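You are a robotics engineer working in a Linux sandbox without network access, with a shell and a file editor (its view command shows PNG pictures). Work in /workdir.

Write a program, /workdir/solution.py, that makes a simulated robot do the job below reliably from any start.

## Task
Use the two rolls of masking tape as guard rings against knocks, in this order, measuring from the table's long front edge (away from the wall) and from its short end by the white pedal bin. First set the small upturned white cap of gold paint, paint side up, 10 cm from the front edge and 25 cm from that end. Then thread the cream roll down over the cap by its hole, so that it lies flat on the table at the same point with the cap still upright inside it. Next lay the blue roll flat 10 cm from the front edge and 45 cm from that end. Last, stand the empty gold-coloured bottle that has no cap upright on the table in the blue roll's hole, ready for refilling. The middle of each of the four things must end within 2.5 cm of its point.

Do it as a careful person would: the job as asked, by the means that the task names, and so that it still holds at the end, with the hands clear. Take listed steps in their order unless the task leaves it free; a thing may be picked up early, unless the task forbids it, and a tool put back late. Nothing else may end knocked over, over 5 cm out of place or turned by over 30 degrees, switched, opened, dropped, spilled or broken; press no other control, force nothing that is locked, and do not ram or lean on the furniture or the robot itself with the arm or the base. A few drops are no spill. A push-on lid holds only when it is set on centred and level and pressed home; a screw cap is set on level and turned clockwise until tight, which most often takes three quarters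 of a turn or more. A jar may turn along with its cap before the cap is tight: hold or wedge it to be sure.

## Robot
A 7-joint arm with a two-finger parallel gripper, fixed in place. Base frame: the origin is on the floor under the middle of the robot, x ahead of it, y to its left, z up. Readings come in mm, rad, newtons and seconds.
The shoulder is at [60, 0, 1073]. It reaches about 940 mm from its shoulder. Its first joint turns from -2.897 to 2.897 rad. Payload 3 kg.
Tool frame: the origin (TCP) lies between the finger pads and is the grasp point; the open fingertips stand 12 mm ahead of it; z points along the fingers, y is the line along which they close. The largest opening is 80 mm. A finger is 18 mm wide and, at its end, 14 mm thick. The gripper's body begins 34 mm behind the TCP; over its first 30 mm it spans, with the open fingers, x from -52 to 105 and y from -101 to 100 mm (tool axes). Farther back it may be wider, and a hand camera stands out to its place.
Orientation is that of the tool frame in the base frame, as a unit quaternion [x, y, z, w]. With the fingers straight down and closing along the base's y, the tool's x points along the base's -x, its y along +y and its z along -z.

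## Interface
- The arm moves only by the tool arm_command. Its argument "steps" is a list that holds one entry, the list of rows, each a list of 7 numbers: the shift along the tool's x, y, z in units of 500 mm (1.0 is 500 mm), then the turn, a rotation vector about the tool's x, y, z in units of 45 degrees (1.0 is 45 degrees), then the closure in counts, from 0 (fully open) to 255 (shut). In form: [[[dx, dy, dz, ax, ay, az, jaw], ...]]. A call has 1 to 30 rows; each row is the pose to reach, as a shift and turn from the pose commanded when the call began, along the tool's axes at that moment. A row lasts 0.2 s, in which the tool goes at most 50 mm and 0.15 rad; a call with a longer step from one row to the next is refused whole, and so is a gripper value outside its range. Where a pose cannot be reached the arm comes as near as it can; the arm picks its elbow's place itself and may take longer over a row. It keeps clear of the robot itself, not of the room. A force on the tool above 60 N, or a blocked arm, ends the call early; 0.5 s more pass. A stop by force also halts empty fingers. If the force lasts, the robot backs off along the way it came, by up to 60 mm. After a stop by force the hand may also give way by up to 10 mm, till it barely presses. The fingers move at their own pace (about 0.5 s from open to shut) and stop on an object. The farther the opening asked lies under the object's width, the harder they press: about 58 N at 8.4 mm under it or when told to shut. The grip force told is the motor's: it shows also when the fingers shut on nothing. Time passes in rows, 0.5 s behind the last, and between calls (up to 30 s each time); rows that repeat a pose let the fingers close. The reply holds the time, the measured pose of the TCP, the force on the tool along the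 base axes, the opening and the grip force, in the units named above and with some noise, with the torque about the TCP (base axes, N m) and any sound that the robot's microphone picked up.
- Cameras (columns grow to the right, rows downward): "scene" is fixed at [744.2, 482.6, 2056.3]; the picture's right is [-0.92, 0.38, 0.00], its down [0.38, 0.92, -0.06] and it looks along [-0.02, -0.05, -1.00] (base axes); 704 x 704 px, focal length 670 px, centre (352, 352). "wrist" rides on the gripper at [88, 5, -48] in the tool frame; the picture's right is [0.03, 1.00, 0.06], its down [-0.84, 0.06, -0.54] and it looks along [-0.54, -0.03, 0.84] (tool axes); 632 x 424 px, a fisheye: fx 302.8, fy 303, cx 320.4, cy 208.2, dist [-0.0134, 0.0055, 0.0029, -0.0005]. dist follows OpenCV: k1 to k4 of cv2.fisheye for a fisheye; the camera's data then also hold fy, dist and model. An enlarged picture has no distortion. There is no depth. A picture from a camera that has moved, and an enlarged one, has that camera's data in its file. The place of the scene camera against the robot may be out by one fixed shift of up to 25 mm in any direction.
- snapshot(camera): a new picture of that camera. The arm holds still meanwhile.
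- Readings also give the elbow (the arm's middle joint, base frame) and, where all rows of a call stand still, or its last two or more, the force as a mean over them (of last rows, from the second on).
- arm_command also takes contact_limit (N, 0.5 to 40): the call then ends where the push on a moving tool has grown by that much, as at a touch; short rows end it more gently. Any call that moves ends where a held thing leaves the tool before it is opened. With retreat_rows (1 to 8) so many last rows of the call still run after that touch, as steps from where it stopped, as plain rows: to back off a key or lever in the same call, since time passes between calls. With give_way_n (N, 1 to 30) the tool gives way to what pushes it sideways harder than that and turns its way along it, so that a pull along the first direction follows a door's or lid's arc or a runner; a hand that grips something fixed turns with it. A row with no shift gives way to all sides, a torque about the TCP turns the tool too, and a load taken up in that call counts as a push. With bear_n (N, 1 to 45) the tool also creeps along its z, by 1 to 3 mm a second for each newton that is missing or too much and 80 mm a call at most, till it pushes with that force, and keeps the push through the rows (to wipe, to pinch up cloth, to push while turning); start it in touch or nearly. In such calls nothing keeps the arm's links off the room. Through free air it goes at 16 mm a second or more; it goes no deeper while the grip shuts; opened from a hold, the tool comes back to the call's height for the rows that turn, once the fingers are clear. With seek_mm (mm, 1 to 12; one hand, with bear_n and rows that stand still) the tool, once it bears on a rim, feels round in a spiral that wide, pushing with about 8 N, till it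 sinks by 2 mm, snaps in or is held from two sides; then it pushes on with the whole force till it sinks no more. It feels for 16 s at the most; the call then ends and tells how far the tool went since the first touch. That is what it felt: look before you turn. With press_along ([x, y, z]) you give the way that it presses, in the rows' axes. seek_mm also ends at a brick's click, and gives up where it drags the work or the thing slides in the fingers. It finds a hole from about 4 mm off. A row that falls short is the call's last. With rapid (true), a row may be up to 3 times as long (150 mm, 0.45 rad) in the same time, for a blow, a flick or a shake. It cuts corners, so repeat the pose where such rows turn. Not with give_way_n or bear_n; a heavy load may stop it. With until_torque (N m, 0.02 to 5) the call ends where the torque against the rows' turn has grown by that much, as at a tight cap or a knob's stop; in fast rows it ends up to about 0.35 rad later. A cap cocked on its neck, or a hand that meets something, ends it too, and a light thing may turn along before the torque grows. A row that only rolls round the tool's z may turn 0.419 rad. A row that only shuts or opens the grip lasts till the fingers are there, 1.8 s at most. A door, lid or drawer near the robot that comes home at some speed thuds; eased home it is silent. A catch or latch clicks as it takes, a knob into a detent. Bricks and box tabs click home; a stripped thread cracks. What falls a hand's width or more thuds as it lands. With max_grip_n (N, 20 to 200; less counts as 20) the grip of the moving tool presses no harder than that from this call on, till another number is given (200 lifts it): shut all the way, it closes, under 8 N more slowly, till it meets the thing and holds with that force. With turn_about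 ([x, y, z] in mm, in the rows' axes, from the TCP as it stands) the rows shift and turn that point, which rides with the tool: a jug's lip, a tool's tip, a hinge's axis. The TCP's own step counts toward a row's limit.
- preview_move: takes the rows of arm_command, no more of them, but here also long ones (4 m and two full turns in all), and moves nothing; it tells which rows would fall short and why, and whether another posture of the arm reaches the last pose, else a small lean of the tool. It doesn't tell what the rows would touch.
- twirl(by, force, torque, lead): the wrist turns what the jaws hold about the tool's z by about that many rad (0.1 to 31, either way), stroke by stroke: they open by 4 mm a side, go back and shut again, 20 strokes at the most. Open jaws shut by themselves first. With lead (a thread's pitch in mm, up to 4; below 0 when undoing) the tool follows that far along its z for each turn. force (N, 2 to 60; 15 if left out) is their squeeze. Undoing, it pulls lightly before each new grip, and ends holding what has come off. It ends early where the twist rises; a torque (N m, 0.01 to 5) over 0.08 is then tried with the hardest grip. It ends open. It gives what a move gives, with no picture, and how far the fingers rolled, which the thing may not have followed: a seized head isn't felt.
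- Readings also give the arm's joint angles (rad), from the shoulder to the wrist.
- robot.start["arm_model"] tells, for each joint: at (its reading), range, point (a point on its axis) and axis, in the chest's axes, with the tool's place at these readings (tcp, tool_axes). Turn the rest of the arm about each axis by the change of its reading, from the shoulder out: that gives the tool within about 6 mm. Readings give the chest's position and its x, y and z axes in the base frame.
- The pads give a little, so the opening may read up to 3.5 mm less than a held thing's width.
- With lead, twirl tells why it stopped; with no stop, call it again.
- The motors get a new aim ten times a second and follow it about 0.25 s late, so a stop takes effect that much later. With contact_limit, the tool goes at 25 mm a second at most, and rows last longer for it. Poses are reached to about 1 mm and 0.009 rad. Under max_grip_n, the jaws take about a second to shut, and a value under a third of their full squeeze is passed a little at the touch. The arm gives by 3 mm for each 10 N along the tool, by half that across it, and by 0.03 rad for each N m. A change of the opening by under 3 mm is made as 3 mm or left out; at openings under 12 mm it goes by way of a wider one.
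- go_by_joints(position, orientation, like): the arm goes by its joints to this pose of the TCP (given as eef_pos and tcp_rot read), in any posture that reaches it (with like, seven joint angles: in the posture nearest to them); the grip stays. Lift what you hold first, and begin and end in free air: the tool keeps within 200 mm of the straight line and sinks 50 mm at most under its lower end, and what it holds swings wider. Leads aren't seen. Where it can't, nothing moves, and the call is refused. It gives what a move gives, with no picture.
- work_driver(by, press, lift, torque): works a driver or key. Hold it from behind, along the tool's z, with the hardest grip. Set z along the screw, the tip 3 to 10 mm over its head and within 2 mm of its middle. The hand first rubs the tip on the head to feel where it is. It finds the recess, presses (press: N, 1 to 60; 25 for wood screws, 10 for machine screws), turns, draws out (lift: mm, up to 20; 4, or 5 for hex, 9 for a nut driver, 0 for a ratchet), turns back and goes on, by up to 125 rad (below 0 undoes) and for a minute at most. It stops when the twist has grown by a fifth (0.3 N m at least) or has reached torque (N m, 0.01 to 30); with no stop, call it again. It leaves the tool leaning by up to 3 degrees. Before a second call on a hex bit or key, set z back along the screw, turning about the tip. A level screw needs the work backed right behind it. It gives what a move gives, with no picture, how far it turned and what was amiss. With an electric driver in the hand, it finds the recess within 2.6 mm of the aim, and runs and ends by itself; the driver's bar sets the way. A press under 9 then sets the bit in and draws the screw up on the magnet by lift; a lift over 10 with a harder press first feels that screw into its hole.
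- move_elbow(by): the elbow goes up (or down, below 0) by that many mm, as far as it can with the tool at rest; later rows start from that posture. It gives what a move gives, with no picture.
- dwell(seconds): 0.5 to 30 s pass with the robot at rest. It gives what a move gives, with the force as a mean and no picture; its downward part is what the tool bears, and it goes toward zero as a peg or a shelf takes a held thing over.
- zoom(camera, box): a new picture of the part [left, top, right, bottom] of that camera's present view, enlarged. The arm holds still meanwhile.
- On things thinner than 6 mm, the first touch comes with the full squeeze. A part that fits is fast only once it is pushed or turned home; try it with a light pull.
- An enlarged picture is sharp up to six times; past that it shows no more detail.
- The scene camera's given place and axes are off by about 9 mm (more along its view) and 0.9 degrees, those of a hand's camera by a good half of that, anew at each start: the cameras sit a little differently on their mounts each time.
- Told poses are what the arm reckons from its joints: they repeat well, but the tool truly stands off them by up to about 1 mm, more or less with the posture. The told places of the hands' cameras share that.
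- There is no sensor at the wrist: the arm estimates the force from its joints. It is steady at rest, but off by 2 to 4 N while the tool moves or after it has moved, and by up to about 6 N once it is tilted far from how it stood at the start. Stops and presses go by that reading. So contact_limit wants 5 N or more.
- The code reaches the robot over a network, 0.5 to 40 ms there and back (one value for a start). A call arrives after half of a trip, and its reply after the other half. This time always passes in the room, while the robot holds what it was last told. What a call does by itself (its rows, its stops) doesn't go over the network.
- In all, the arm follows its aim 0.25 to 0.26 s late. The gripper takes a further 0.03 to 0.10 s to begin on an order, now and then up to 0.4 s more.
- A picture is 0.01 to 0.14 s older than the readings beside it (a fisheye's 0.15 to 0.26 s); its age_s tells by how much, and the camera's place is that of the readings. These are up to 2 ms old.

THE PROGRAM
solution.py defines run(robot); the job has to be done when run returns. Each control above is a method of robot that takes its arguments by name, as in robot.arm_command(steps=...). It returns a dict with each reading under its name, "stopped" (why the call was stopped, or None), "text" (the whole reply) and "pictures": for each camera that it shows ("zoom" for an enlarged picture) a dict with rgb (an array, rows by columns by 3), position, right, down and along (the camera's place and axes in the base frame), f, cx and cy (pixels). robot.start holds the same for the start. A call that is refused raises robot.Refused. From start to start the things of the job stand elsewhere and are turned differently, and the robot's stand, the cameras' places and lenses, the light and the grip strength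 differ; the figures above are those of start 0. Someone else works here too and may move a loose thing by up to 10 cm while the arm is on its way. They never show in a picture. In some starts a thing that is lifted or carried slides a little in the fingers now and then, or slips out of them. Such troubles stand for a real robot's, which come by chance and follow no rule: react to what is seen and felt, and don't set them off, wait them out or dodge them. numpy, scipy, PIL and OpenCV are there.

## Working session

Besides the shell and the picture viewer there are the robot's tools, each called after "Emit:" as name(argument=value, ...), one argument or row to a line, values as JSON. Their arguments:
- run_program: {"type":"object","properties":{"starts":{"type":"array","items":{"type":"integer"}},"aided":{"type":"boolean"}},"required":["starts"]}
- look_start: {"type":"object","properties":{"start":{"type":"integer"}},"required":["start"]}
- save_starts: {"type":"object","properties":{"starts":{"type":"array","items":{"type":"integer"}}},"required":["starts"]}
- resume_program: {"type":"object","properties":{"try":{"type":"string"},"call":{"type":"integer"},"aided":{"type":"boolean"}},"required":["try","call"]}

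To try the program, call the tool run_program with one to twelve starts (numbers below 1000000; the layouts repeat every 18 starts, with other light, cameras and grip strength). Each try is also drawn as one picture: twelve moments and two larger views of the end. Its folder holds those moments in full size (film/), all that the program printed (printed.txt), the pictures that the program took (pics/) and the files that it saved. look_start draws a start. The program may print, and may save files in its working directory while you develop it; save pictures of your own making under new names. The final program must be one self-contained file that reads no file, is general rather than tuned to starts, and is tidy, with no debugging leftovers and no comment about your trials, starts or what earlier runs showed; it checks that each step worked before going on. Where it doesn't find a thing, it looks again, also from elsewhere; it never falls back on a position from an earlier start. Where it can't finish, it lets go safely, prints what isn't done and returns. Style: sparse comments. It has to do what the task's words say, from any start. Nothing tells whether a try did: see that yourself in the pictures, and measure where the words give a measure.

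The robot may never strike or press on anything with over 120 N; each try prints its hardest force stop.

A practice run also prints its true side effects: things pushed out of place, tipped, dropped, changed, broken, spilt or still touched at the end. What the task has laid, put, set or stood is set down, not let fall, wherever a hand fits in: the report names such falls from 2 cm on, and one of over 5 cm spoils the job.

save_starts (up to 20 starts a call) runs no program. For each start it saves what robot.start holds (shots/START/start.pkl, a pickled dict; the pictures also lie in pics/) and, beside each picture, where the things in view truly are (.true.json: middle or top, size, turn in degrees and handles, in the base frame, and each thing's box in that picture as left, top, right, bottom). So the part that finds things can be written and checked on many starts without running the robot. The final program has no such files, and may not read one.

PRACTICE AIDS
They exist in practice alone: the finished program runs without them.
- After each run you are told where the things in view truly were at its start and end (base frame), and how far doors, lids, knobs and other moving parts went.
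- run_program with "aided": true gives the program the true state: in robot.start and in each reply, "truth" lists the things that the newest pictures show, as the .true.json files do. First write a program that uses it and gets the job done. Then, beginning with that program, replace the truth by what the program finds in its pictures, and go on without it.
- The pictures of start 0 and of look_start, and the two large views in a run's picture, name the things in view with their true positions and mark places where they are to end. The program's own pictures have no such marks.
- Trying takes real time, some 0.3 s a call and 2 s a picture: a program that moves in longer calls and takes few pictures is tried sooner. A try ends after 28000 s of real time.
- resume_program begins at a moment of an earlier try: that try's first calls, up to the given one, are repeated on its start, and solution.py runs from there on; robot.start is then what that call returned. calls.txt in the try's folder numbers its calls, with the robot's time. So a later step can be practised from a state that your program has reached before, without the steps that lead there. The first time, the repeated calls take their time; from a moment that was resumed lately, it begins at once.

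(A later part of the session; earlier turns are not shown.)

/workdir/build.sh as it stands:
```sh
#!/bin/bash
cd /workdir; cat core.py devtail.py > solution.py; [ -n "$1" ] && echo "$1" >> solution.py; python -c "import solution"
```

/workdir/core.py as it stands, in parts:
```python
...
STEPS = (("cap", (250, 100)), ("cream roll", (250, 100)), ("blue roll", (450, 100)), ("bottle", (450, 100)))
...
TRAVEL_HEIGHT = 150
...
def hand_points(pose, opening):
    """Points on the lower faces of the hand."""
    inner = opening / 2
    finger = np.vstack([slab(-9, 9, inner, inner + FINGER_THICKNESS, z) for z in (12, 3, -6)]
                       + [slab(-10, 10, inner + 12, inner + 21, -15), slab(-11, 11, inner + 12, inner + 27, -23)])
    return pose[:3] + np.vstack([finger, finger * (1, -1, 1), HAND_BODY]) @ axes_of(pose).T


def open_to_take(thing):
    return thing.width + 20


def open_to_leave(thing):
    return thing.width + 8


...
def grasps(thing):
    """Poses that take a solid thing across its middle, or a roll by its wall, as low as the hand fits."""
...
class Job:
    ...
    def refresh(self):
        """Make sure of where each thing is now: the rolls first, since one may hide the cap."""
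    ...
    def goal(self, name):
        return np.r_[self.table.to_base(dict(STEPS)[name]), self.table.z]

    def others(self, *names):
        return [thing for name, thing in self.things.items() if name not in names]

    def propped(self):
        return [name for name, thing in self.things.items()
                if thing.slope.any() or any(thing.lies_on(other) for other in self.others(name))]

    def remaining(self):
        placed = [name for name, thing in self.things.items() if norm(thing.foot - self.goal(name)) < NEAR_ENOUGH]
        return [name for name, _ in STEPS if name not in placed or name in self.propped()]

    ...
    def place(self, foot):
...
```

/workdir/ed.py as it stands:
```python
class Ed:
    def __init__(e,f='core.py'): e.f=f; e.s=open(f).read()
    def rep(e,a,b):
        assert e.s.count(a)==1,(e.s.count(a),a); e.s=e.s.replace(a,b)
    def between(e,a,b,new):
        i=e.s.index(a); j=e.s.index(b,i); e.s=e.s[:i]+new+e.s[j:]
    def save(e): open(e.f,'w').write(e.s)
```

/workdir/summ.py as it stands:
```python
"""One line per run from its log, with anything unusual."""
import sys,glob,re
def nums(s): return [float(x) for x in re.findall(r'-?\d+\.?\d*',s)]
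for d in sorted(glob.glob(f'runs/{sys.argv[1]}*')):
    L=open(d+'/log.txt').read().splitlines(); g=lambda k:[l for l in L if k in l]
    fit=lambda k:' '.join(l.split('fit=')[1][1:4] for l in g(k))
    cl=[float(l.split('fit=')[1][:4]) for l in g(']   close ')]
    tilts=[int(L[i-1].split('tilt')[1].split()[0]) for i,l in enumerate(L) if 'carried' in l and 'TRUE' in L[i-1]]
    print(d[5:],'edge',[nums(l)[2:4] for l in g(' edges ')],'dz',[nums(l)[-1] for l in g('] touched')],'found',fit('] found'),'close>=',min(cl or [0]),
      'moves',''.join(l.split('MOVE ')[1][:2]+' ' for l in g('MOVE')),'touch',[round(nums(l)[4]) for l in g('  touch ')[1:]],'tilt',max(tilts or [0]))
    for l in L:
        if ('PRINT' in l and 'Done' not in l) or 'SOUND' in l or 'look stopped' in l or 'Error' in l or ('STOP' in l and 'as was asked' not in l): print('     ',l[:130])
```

```bash
cd /workdir && cp core.py core_v2.py && cat > /tmp/e.py <<'EOF'
from ed import Ed
e=Ed()
e.rep('''NEAR_ENOUGH = 18
''','''CENTRED_ON = {"cream roll": "cap", "bottle": "blue roll"}
NEAR_ENOUGH, NEAR_ENOUGH_TO_BUILD_ON = 20, 8
''')
e.rep('''def open_to_take(thing):
    return thing.width + 20
''','''def open_to_take(thing, others):
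    hole_is_filled = thing.hole and any(norm(other.xy - thing.xy) < 14 for other in others)
    return open_to_leave(thing) if hole_is_filled else thing.width + 20
''')
e.rep('def grasps(thing):','def grasps(thing, opening):')
e.rep('''            points = hand_points(pose, open_to_take(thing))
            floor''','''            points = hand_points(pose, opening)
            floor''')
e.rep('''    ranked = []
    for pose in grasps(thing):
        points = hand_points(pose, open_to_take(thing))
''','''    ranked, opening = [], open_to_take(thing, others)
    for pose in grasps(thing, opening):
        points = hand_points(pose, opening)
''')
e.rep('''        for z, opening in ((max(self.table.z + TRAVEL_HEIGHT, low + 40), 80), (low, open_to_take(thing))):
''','''        high = max(self.table.z + TRAVEL_HEIGHT, low + 40)
        for z, opening in ((high, 80), (low, open_to_take(thing, self.others(name)))):
''')
e.rep('''        self.failed_grasps = []
''','''        self.failed_grasps = []
        self.steps_done = 0
''')
e.between('    def remaining(self):','    def parking_place','''    def remaining(self):
        return [name for name, _ in STEPS[self.steps_done:]]

    def review(self):
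        """Go back to the first step whose result is not seen to hold."""
        if self.steps_done == 1 and norm(self.things["cream roll"].foot - self.things["cap"].foot) < 5:
            self.steps_done = 2  # It lies so evenly round the cap that no finger fits between them.
        for step, (name, _) in enumerate(STEPS[:self.steps_done]):
            built_on_next = step == self.steps_done - 1 and name in CENTRED_ON.values()
            leeway = NEAR_ENOUGH_TO_BUILD_ON if built_on_next else NEAR_ENOUGH
            if name in self.propped() or norm(self.things[name].foot - self.goal(name)) > leeway:
                self.steps_done = step
                return

    def destination(self, name):
        return self.things[CENTRED_ON[name]].foot if name in CENTRED_ON else self.goal(name)

''')
e.rep('''            self.refresh()
            if not self.remaining():''','''            self.refresh()
            self.review()
            if not self.remaining():''')
e.rep('''                self.place(foot)
            except''','''                self.place(foot)
                if name == self.remaining()[0]:
                    self.steps_done += 1
            except''')
e.rep("except (GiveUp, robot.Refused) as reason:","except (GiveUp, Setback, robot.Refused) as reason:")
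e.save()
EOF
python /tmp/e.py 2>&1 || PYTHONPATH=/workdir python /tmp/e.py; ./build.sh 'INJECT = ("cream roll", "cap", (10, 45))'; grep -n "open_to_take" core.py
```

```text
529:def open_to_take(thing, others):
608:    ranked, opening = [], open_to_take(thing, others)
954:        for z, opening in ((high, 80), (low, open_to_take(thing, self.others(name)))):
```

Emit:
run_program(
  starts=[11,4,25,7,5,8,13,15],
  aided=true,
)

```text
start 11: the program ran to its end; ended at 267 s after 159 calls; force stops 0; side effects: none; picture: runs/022_start11/film.png
truly, at the start (base frame, mm): upturned cap of gold paint middle [547.0, 417.0, 776.0], turned -179.0 degrees; bare front strip top [815.0, 421.0, 766.0], turned 2.0 degrees; masking tape middle [189.0, 489.0, 778.0], turned -63.0 degrees; masking tape middle [716.0, 422.0, 778.0], turned 159.0 degrees; empty uncapped paint bottle middle [618.0, 530.0, 814.0], turned 71.0 degrees
truly, at the end (base frame, mm): upturned cap of gold paint middle [284.0, 377.0, 776.0], turned -171.0 degrees; bare front strip top [815.0, 421.0, 766.0], turned 2.0 degrees; masking tape middle [286.0, 385.0, 778.0], turned -61.0 degrees; masking tape middle [486.0, 383.0, 778.0], turned 158.0 degrees; empty uncapped paint bottle middle [487.0, 384.0, 814.0], turned 71.0 degrees; turntable plate middle [444.0, 647.0, 809.0], turned to 0.0 degrees (shut 0.0, open 360.0); turntable stand middle [444.0, 647.0, 783.0], turned 5.0 degrees; white mixing cup middle [570.0, 709.0, 783.0], turned 43.0 degrees; gold paint bottle cap middle [561.0, 786.0, 858.0], turned -12.0 degrees; stubby yellow brush middle [162.0, 601.0, 773.0], turned 3.0 degrees; wooden stir stick middle [145.0, 575.0, 767.0], turned 13.0 degrees; gold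 paint bottle middle [561.0, 786.0, 814.0], turned -12.0 degrees
truly, parts that move: turntable plate turns from 0 (shut) to 360 (open) degrees: 0 at the start, 0 to 0 on the way, 0 at the end
Starting again with the cream roll: it slipped.
Starting again with the blue roll: it slipped.
Done: the cap stands in the cream roll and the bottle in the blue roll, each at its point.

start 4: the program ran to its end; ended at 321 s after 189 calls; force stops 0; side effects: none; picture: runs/022_start4/film.png
truly, at the start (base frame, mm): upturned cap of gold paint middle [469.0, 530.0, 775.0], turned -80.0 degrees; bare front strip top [796.0, 479.0, 766.0], turned 3.0 degrees; masking tape middle [158.0, 556.0, 779.0], turned -7.0 degrees; masking tape middle [668.0, 519.0, 779.0], turned -35.0 degrees; empty uncapped paint bottle middle [530.0, 553.0, 814.0], turned -29.0 degrees
truly, at the end (base frame, mm): upturned cap of gold paint middle [270.0, 427.0, 775.0], turned -65.0 degrees; bare front strip top [796.0, 479.0, 766.0], turned 3.0 degrees; masking tape middle [266.0, 435.0, 779.0], turned 0.0 degrees; masking tape middle [468.0, 436.0, 779.0], turned -41.0 degrees; empty uncapped paint bottle middle [468.0, 435.0, 814.0], turned -34.0 degrees; turntable plate middle [404.0, 709.0, 809.0], turned to 0.0 degrees (shut 0.0, open 360.0); white mixing cup middle [561.0, 660.0, 782.0], turned 16.0 degrees; turntable stand middle [404.0, 709.0, 783.0], turned 49.0 degrees; wooden stir stick middle [193.0, 642.0, 767.0], turned 2.0 degrees; gold paint bottle cap middle [539.0, 837.0, 858.0], turned 16.0 degrees; stubby yellow brush middle [132.0, 651.0, 772.0], turned 16.0 degrees; rinse jar middle [450.0, 846.0, 811.0], turned 2.0 degrees; gold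 paint bottle middle [539.0, 837.0, 814.0], turned 16.0 degrees
truly, parts that move: turntable plate turns from 0 (shut) to 360 (open) degrees: 0 at the start, 0 to 0 on the way, 0 at the end
Starting again with the cream roll: it slipped.
Starting again with the bottle: the blue roll has moved.
Done: the cap stands in the cream roll and the bottle in the blue roll, each at its point.

start 25: the program ran to its end; ended at 249 s after 148 calls; force stops 0; side effects: none; picture: runs/022_start25/film.png
truly, at the start (base frame, mm): upturned cap of gold paint middle [400.0, 426.0, 761.0], turned -154.0 degrees; bare front strip top [828.0, 466.0, 752.0], turned 4.0 degrees; masking tape middle [170.0, 494.0, 764.0], turned 53.0 degrees; masking tape middle [511.0, 484.0, 764.0], turned 120.0 degrees; empty uncapped paint bottle middle [740.0, 555.0, 799.0], turned -139.0 degrees
truly, at the end (base frame, mm): upturned cap of gold paint middle [300.0, 399.0, 761.0], turned -92.0 degrees; bare front strip top [828.0, 466.0, 752.0], turned 4.0 degrees; masking tape middle [291.0, 403.0, 764.0], turned 56.0 degrees; masking tape middle [502.0, 415.0, 764.0], turned 121.0 degrees; empty uncapped paint bottle middle [502.0, 415.0, 799.0], turned -139.0 degrees; turntable plate middle [447.0, 688.0, 794.0], turned to -0.0 degrees (shut 0.0, open 360.0); turntable stand middle [447.0, 688.0, 769.0], turned 21.0 degrees; white mixing cup middle [615.0, 700.0, 768.0], turned -6.0 degrees; wooden stir stick middle [184.0, 580.0, 752.0], turned -15.0 degrees; gold paint bottle cap middle [553.0, 816.0, 844.0], turned 22.0 degrees; gold paint bottle middle [553.0, 816.0, 800.0], turned 22.0 degrees; fine black brush middle [196.0, 694.0, 754.0], turned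 -10.0 degrees; rinse jar middle [437.0, 841.0, 797.0], turned 37.0 degrees
truly, parts that move: turntable plate turns from 0 (shut) to 360 (open) degrees: -0 at the start, -0 to -0 on the way, -0 at the end
Starting again with the cream roll: it slipped.
Done: the cap stands in the cream roll and the bottle in the blue roll, each at its point.

start 7: the program ran to its end; ended at 359 s after 225 calls; force stops 0; side effects: none; picture: runs/022_start7/film.png
truly, at the start (base frame, mm): upturned cap of gold paint middle [400.0, 426.0, 761.0], turned -154.0 degrees; bare front strip top [828.0, 466.0, 752.0], turned 4.0 degrees; masking tape middle [170.0, 494.0, 764.0], turned 53.0 degrees; masking tape middle [511.0, 484.0, 764.0], turned 120.0 degrees; empty uncapped paint bottle middle [740.0, 555.0, 799.0], turned -139.0 degrees; turntable plate middle [447.0, 688.0, 794.0], turned to -0.0 degrees (shut 0.0, open 360.0); turntable stand middle [447.0, 688.0, 769.0], turned 21.0 degrees; wooden stir stick middle [184.0, 580.0, 752.0], turned -15.0 degrees
truly, at the end (base frame, mm): upturned cap of gold paint middle [300.0, 401.0, 761.0], turned -153.0 degrees; bare front strip top [828.0, 466.0, 752.0], turned 4.0 degrees; masking tape middle [310.0, 401.0, 764.0], turned 47.0 degrees; masking tape middle [501.0, 413.0, 764.0], turned 122.0 degrees; empty uncapped paint bottle middle [502.0, 413.0, 799.0], turned -139.0 degrees; turntable plate middle [447.0, 688.0, 794.0], turned to -0.0 degrees (shut 0.0, open 360.0); turntable stand middle [447.0, 688.0, 769.0], turned 21.0 degrees; white mixing cup middle [615.0, 700.0, 768.0], turned -6.0 degrees; wooden stir stick middle [184.0, 580.0, 752.0], turned -15.0 degrees; gold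 paint bottle cap middle [553.0, 816.0, 844.0], turned 22.0 degrees; gold paint bottle middle [553.0, 816.0, 800.0], turned 22.0 degrees; fine black brush middle [196.0, 694.0, 754.0], turned -10.0 degrees
truly, parts that move: turntable plate turns from 0 (shut) to 360 (open) degrees: -0 at the start, -0 to -0 on the way, -0 at the end
Starting again with the cream roll: the cream roll is not where it was.
Starting again with the cream roll: it slipped.
Starting again with the bottle: the bottle is not where it was.
Done: the cap stands in the cream roll and the bottle in the blue roll, each at its point.

start 5: the program ran to its end; ended at 251 s after 140 calls; force stops 0; side effects: none; picture: runs/022_start5/film.png
truly, at the start (base frame, mm): upturned cap of gold paint middle [620.0, 351.0, 767.0], turned -44.0 degrees; bare front strip top [903.0, 419.0, 758.0], turned -2.0 degrees; masking tape middle [270.0, 502.0, 771.0], turned -162.0 degrees; masking tape middle [834.0, 435.0, 771.0], turned -63.0 degrees; empty uncapped paint bottle middle [567.0, 542.0, 806.0], turned 23.0 degrees; stubby yellow brush middle [241.0, 646.0, 764.0], turned -8.0 degrees; wooden stir stick middle [298.0, 602.0, 759.0], turned -21.0 degrees; fine black brush middle [282.0, 692.0, 761.0], turned -6.0 degrees; wide red brush middle [300.0, 752.0, 763.0], turned -6.0 degrees; sanding block middle [234.0, 870.0, 773.0], turned 129.0 degrees
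truly, at the end (base frame, mm): upturned cap of gold paint middle [373.0, 408.0, 767.0], turned -43.0 degrees; bare front strip top [903.0, 419.0, 758.0], turned -2.0 degrees; masking tape middle [372.0, 399.0, 771.0], turned -56.0 degrees; masking tape middle [572.0, 404.0, 771.0], turned -62.0 degrees; empty uncapped paint bottle middle [571.0, 403.0, 806.0], turned 23.0 degrees; turntable plate middle [532.0, 668.0, 800.0], turned to 0.0 degrees (shut 0.0, open 360.0); turntable stand middle [532.0, 668.0, 775.0], turned 38.0 degrees; white mixing cup middle [699.0, 691.0, 774.0], turned 31.0 degrees; wooden stir stick middle [298.0, 602.0, 759.0], turned -21.0 degrees; gold paint bottle cap middle [681.0, 811.0, 850.0], turned 64.0 degrees; blue mixing cup middle [462.0, 788.0, 774.0], turned 26.0 degrees; fine black brush middle [282.0, 692.0, 761.0], turned -6.0 degrees; stubby yellow brush middle [241.0, 646.0, 764.0], turned -8.0 degrees; gold paint bottle middle [681.0, 811.0, 806.0], turned 64.0 degrees
truly, parts that move: turntable plate turns from 0 (shut) to 360 (open) degrees: 0 at the start, 0 to 0 on the way, 0 at the end
Starting again with the cream roll: it slipped.
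Done: the cap stands in the cream roll and the bottle in the blue roll, each at its point.

start 8: the program ran to its end; ended at 270 s after 158 calls; force stops 0; side effects: none; picture: runs/022_start8/film.png
truly, at the start (base frame, mm): upturned cap of gold paint middle [750.0, -138.0, 777.0], turned 132.0 degrees; bare front strip top [900.0, -413.0, 767.0], turned -51.0 degrees; masking tape middle [560.0, 177.0, 780.0], turned 60.0 degrees; masking tape middle [865.0, -240.0, 780.0], turned -160.0 degrees; empty uncapped paint bottle middle [754.0, -67.0, 815.0], turned -45.0 degrees
truly, at the end (base frame, mm): upturned cap of gold paint middle [553.0, -6.0, 777.0], turned 129.0 degrees; bare front strip top [900.0, -413.0, 767.0], turned -51.0 degrees; masking tape middle [554.0, 0.0, 780.0], turned 27.0 degrees; masking tape middle [675.0, -170.0, 780.0], turned -160.0 degrees; empty uncapped paint bottle middle [675.0, -169.0, 815.0], turned -45.0 degrees; turntable plate middle [864.0, 32.0, 810.0], turned to -0.0 degrees (shut 0.0, open 360.0); turntable stand middle [864.0, 32.0, 784.0], turned -29.0 degrees; wooden stir stick middle [647.0, 134.0, 768.0], turned -100.0 degrees; stubby yellow brush middle [717.0, 175.0, 774.0], turned -72.0 degrees; white mixing cup middle [996.0, -71.0, 784.0], turned -81.0 degrees; gold paint bottle cap middle [1041.0, 1.0, 859.0], turned -55.0 degrees; gold paint bottle middle [1041.0, 1.0, 815.0], turned -55.0 degrees; fine black brush middle [726.0, 254.0, 770.0], turned -52.0 degrees; wide red brush middle [789.0, 243.0, 772.0], turned -47.0 degrees
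truly, parts that move: turntable plate turns from 0 (shut) to 360 (open) degrees: -0 at the start, -0 to -0 on the way, -0 at the end
Starting again with the cream roll: the cream roll is not where it was.
Starting again with the cream roll: it slipped.
Done: the cap stands in the cream roll and the bottle in the blue roll, each at its point.

start 13: the program ran to its end; ended at 331 s after 203 calls; force stops 0; side effects: none; picture: runs/022_start13/film.png
truly, at the start (base frame, mm): upturned cap of gold paint middle [359.0, 472.0, 769.0], turned -43.0 degrees; bare front strip top [782.0, 520.0, 759.0], turned 5.0 degrees; masking tape middle [247.0, 552.0, 772.0], turned 31.0 degrees; masking tape middle [788.0, 516.0, 772.0], turned 168.0 degrees; empty uncapped paint bottle middle [349.0, 581.0, 807.0], turned 52.0 degrees
truly, at the end (base frame, mm): upturned cap of gold paint middle [255.0, 454.0, 769.0], turned -26.0 degrees; bare front strip top [782.0, 520.0, 759.0], turned 5.0 degrees; masking tape middle [247.0, 450.0, 772.0], turned 24.0 degrees; masking tape middle [453.0, 470.0, 772.0], turned 170.0 degrees; empty uncapped paint bottle middle [452.0, 470.0, 807.0], turned 52.0 degrees; white mixing cup middle [502.0, 690.0, 776.0], turned 61.0 degrees; turntable plate middle [382.0, 743.0, 802.0], turned to -0.0 degrees (shut 0.0, open 360.0); turntable stand middle [382.0, 743.0, 777.0], turned 47.0 degrees; gold paint bottle cap middle [498.0, 868.0, 852.0], turned 1.0 degrees; stubby yellow brush middle [132.0, 687.0, 766.0], turned 10.0 degrees; blue mixing cup middle [333.0, 843.0, 776.0], turned 28.0 degrees; gold paint bottle middle [498.0, 868.0, 808.0], turned 1.0 degrees; wooden stir stick middle [87.0, 609.0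, 760.0], turned -1.0 degrees
truly, parts that move: turntable plate turns from 0 (shut) to 360 (open) degrees: -0 at the start, -0 to -0 on the way, -0 at the end
Starting again with the cream roll: it slipped.
Done: the cap stands in the cream roll and the bottle in the blue roll, each at its point.

start 15: the program ran to its end; ended at 320 s after 188 calls; force stops 0; side effects: none; picture: runs/022_start15/film.png
truly, at the start (base frame, mm): upturned cap of gold paint middle [621.0, 353.0, 770.0], turned -149.0 degrees; bare front strip top [901.0, 352.0, 761.0], turned -5.0 degrees; masking tape middle [222.0, 489.0, 773.0], turned -42.0 degrees; masking tape middle [768.0, 393.0, 773.0], turned 73.0 degrees; empty uncapped paint bottle middle [446.0, 510.0, 809.0], turned 63.0 degrees
truly, at the end (base frame, mm): upturned cap of gold paint middle [376.0, 367.0, 770.0], turned -143.0 degrees; bare front strip top [901.0, 352.0, 761.0], turned -5.0 degrees; masking tape middle [366.0, 365.0, 773.0], turned -40.0 degrees; masking tape middle [571.0, 355.0, 773.0], turned 74.0 degrees; empty uncapped paint bottle middle [571.0, 356.0, 809.0], turned 63.0 degrees; turntable plate middle [557.0, 633.0, 804.0], turned to 0.0 degrees (shut 0.0, open 360.0); turntable stand middle [557.0, 633.0, 778.0], turned -20.0 degrees; white mixing cup middle [715.0, 647.0, 777.0], turned -46.0 degrees; wooden stir stick middle [324.0, 598.0, 762.0], turned 33.0 degrees; gold paint bottle cap middle [677.0, 748.0, 853.0], turned 14.0 degrees; gold paint bottle middle [677.0, 748.0, 809.0], turned 14.0 degrees; fine black brush middle [314.0, 671.0, 764.0], turned -12.0 degrees; rinse jar middle [559.0, 768.0, 806.0], turned 39.0 degrees; stubby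 yellow brush middle [245.0, 606.0, 767.0], turned 23.0 degrees
truly, parts that move: turntable plate turns from 0 (shut) to 360 (open) degrees: 0 at the start, 0 to 0 on the way, 0 at the end
Starting again with the cream roll: the cream roll is not where it was.
Starting again with the cream roll: it slipped.
Done: the cap stands in the cream roll and the bottle in the blue roll, each at its point.
```

```bash
cd /workdir && python summ.py 022; grep -A3 INJECTED runs/022*/log.txt | cut -c1-150
```

```text
022_start11 edge [[3.22, 5.94]] dz [-0.91] found .75 .95 .91 .83 close>= 0.78 moves ca cr cr bl bl bo  touch [2, 0, 0, -1] tilt 1
      [66 27] PRINT Starting again with the cream roll: it slipped.
      [109 33] STOP stopped in row 11: the held thing left the tool; the commanded pose is now the measured one [0.6, -0.4, -0.3]
      [109 33] PRINT Starting again with the blue roll: it slipped.
022_start13 edge [[4.75, 9.18]] dz [-0.63] found .81 .94 .92 .84 close>= 0.78 moves ca cr cr ca cr bl bo  touch [0, 1, -1, 0, 2, 0] tilt 16
      [66 28] PRINT Starting again with the cream roll: it slipped.
022_start15 edge [[4.21, 6.14]] dz [-0.75] found .76 .94 .94 .82 close>= 0.13 moves ca cr cr cr cr bl bo  touch [0, 0, 0, 0, 0] tilt 13
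      [61 27] PRINT Starting again with the cream roll: the cream roll is not where it was.
      [82 31] PRINT Starting again with the cream roll: it slipped.
      [176 40] STOP stopped in row 3: the held thing left the tool; the commanded pose is now the measured one [-0.2, -1.3, 0.7]
022_start25 edge [[4.62, 7.55]] dz [1.01] found .85 .94 .94 .84 close>= 0.73 moves ca cr cr bl bo  touch [0, 0, 0, 0] tilt 0
      [70 27] PRINT Starting again with the cream roll: it slipped.
022_start4 edge [[3.58, 8.01]] dz [0.17] found .79 .94 .93 .84 close>= 0.78 moves ca cr cr bl bo bl bo  touch [0, 0, 0, 0, 1, 0] tilt 0
      [68 26] PRINT Starting again with the cream roll: it slipped.
      [133 34] PRINT Starting again with the bottle: the blue roll has moved.
022_start5 edge [[3.85, 6.3]] dz [1.72] found .71 .92 .91 .79 close>= 0.78 moves ca cr cr bl bo  touch [0, 0, 0, 0] tilt 13
      [66 27] PRINT Starting again with the cream roll: it slipped.
022_start7 edge [[3.98, 6.85]] dz [0.27] found .88 .95 .96 .87 close>= 0.0 moves ca cr cr cr ca cr bl bo bo  touch [0, -2, 0, 0, 0, -2] tilt 12
      [65 27] PRINT Starting again with the cream roll: the cream roll is not where it was.
      [88 31] PRINT Starting again with the cream roll: it slipped.
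      [198 42] PRINT Starting again with the bottle: the bottle is not where it was.
022_start8 edge [[4.04, 7.21]] dz [0.39] found .85 .95 .93 .85 close>= 0.11 moves ca cr cr cr bl bo  touch [0, 0, 0, 0] tilt 2
      [63 27] PRINT Starting again with the cream roll: the cream roll is not where it was.
      [84 31] PRINT Starting again with the cream roll: it slipped.
runs/022_start11/log.txt:[65 27] INJECTED SLIP 26.91 6
runs/022_start11/log.txt-[66 27]     TRUE cap [284. 377. 776.] tilt 0 tool [ 1.03 52.12 47.87] 
runs/022_start11/log.txt-[66 27]     TRUE cream roll [279. 388. 778.] tilt 0 tool [-6.85 61.29 45.9 ] 
runs/022_start11/log.txt-[66 27]   carried the arm fell short 0.00 19.70
--
runs/022_start13/log.txt:[65 28] INJECTED SLIP 37.01 3
runs/022_start13/log.txt-[66 28]     TRUE cap [264. 442. 769.] tilt 0 tool [ 24.94 -39.79  52.83] 
runs/022_start13/log.txt-[66 28]     TRUE cream roll [244. 464. 783.] tilt 11 tool [ -3.16 -49.59  38.9 ] 
runs/022_start13/log.txt-[66 28]   carried the arm fell short 0.00 16.90
--
runs/022_start15/log.txt:[81 31] INJECTED SLIP 39.19 5
runs/022_start15/log.txt-[82 31]     TRUE cap [376. 367. 770.] tilt 0 tool [ 20.31 -65.28  50.32] 
runs/022_start15/log.txt-[82 31]     TRUE cream roll [331. 399. 783.] tilt 13 tool [-22.99 -31.02  37.32] 
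runs/022_start15/log.txt-[82 31]   carried the arm fell short 0.00 42.10
--
runs/022_start25/log.txt:[69 27] INJECTED SLIP 17.89 8
runs/022_start25/log.txt-[70 27]     TRUE cap [300. 399. 761.] tilt 0 tool [-1.89 53.78 48.6 ] 
runs/022_start25/log.txt-[70 27]     TRUE cream roll [288. 406. 764.] tilt 0 tool [ 1.05 67.36 45.6 ] 
runs/022_start25/log.txt-[70 27]   carried the arm fell short 0.00 22.00
--
runs/022_start4/log.txt:[67 26] INJECTED SLIP 20.76 8
runs/022_start4/log.txt-[68 26]     TRUE cap [270. 427. 775.] tilt 0 tool [-0.94 52.97 49.  ] 
runs/022_start4/log.txt-[68 26]     TRUE cream roll [260. 439. 779.] tilt 0 tool [-6.34 67.63 45.  ] 
runs/022_start4/log.txt-[68 26]   carried the arm fell short 0.00 26.50
--
runs/022_start5/log.txt:[65 27] INJECTED SLIP 30.72 5
runs/022_start5/log.txt-[66 27]     TRUE cap [373. 408. 767.] tilt 0 tool [-5.46 39.87 49.55] 
runs/022_start5/log.txt-[66 27]     TRUE cream roll [355. 419. 771.] tilt 0 tool [ 5.5  57.93 45.67] 
runs/022_start5/log.txt-[66 27]   carried the arm fell short 0.00 18.30
--
runs/022_start7/log.txt:[87 31] INJECTED SLIP 41.47 7
runs/022_start7/log.txt-[88 31]     TRUE cap [327. 389. 761.] tilt 0 tool [15.92 10.85 49.81] 
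runs/022_start7/log.txt-[88 31]     TRUE cream roll [289. 405. 775.] tilt 12 tool [ 1.69 49.58 35.9 ] 
runs/022_start7/log.txt-[88 31]   carried the arm fell short 0.00 16.60
--
runs/022_start8/log.txt:[83 31] INJECTED SLIP 20.82 14
runs/022_start8/log.txt-[84 31]     TRUE cap [551.  -9. 777.] tilt 0 tool [-4.3  59.28 50.17] 
runs/022_start8/log.txt-[84 31]     TRUE cream roll [559.  11. 780.] tilt 0 tool [-24.82  65.89  47.27] 
runs/022_start8/log.txt-[84 31]   carried the arm fell short 0.00 21.90
```

```bash
cd /workdir && ls runs/022_start4; cat runs/022_start4/printed.txt | head -5; grep -v "  view" runs/022_start4/log.txt | sed -n '/MOVE bottle/,$p' | cut -c1-150 | head -40; ./build.sh
```

```text
calls.txt
film
film.png
log.txt
pics
printed.txt
rec.pkl
solution.py
Starting again with the cream roll: it slipped.
Starting again with the bottle: the blue roll has moved.
Done: the cap stands in the cream roll and the bottle in the blue roll, each at its point.
[120 33] MOVE bottle [529.27 553.17 829.49   1.57   0.     0.  ] [464.81 436.39 765.6 ]
[123 33]   close bottle [528.57 553.17 765.6 ] s=0.978 fit=0.86 [-0.7  0. ]
[126 33]   close bottle [528.57 553.87 765.6 ] s=0.978 fit=0.86 [0.  0.7]
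[127 33]     TRUE blue roll [560. 453. 779.] tilt 0 tool [101.18 -31.66  49.61] 
[127 33]   at grasp [ 0.13  0.33 -0.69  0.   -0.    0.  ] 56.00
[130 34]   gripped 35.60 9.00 36.19
[130 34]   route [ 0.   0.  39.5  0.   0.   0. ] [465.04 436.62 829.     1.57   0.     0.  ]
[131 34]     TRUE bottle [529. 553. 853.] tilt 0 tool [ 1.02 -0.62 15.2 ] 
[131 34]   carried None 35.60 7.80
[132 34]     TRUE bottle [466. 435. 854.] tilt 0 tool [ 1.76 -0.63 14.89] 
[132 34]   carried None 35.60 8.30
[133 34]   moved blue roll [558.11 452.39 765.6 ] s=1.000 fit=0.95
[133 34] PRINT Starting again with the bottle: the blue roll has moved.
[133 34]   route [ 0.   0.  39.5  0.   0.   0. ] [655.69 456.6  829.     1.57   0.     0.  ]
[134 34]   carried None 35.60 7.90
[135 34]     TRUE bottle [656. 455. 854.] tilt 0 tool [ 1.3  -0.36 15.2 ] 
[135 34]   carried None 35.60 8.10
[136 34]   moved blue roll [559.51 452.39 765.6 ] s=1.000 fit=0.97
[137 34]     TRUE bottle [656. 455. 824.] tilt 0 tool [ 1.1  -0.46 15.2 ] 
[138 34] STOP stopped in row 10: the force on the tool changed by as much as was asked; the commanded pose now lies on the row's line, as far along as
[138 34]     TRUE bottle [657. 455. 814.] tilt 0 tool [ 1.9  -1.16 15.5 ] 
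[138 34]   touch [0.2 0.6 0.5 0.  0.  0. ]
[148 37] tilt blue roll [558.11 453.09 765.6 ] s=1.000 fit=0.96 blue roll [558.12 453.09 767.88] s=1.000 fit=0.93 [-0.04  0.  ]
[148 37] refound blue roll [558.11 453.09 765.6 ] s=1.000 fit=0.96
[148 37] grasp cost blue roll 6.23
[148 37] MOVE blue roll [536.03 411.04 781.1    2.66   0.     0.  ] [466.27 436.27 765.6 ]
[151 38]   close blue roll [558.81 452.39 765.6 ] s=1.000 fit=0.98 [ 0.7 -0.7]
[154 38]   close blue roll [559.51 452.39 765.6 ] s=1.000 fit=0.96 [0.7 0. ]
[155 38]   at grasp [-0.13  0.46  0.2   0.    0.   -0.  ] 38.90
[156 38]   gripped 17.90 36.20 19.00
[156 38]   route [ 0.  0. 25.  0.  0.  0.] [444.66 394.58 780.9    2.66  -0.     0.  ]
[157 38]     TRUE blue roll [561. 452. 804.] tilt 0 tool [  1.38 -47.98   1.96] 
[157 38]   carried None 17.90 36.10
[158 38]     TRUE blue roll [468. 437. 803.] tilt 0 tool [  1.29 -47.97   2.46] 
[158 38]   carried None 16.80 30.50
[160 38]     TRUE blue roll [468. 437. 789.] tilt 0 tool [  1.24 -47.83   2.46] 
[161 38] STOP stopped in row 9: the force on the tool changed by as much as was asked; the commanded pose now lies on the row's line, as far along as 
[161 38]     TRUE blue roll [468. 436. 779.] tilt 0 tool [  1.66 -47.05   2.38] 
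[161 38]   touch [ 0.04  0.52  0.6  -0.    0.   -0.  ]
[167 39] grasp cost bottle 8.90
```

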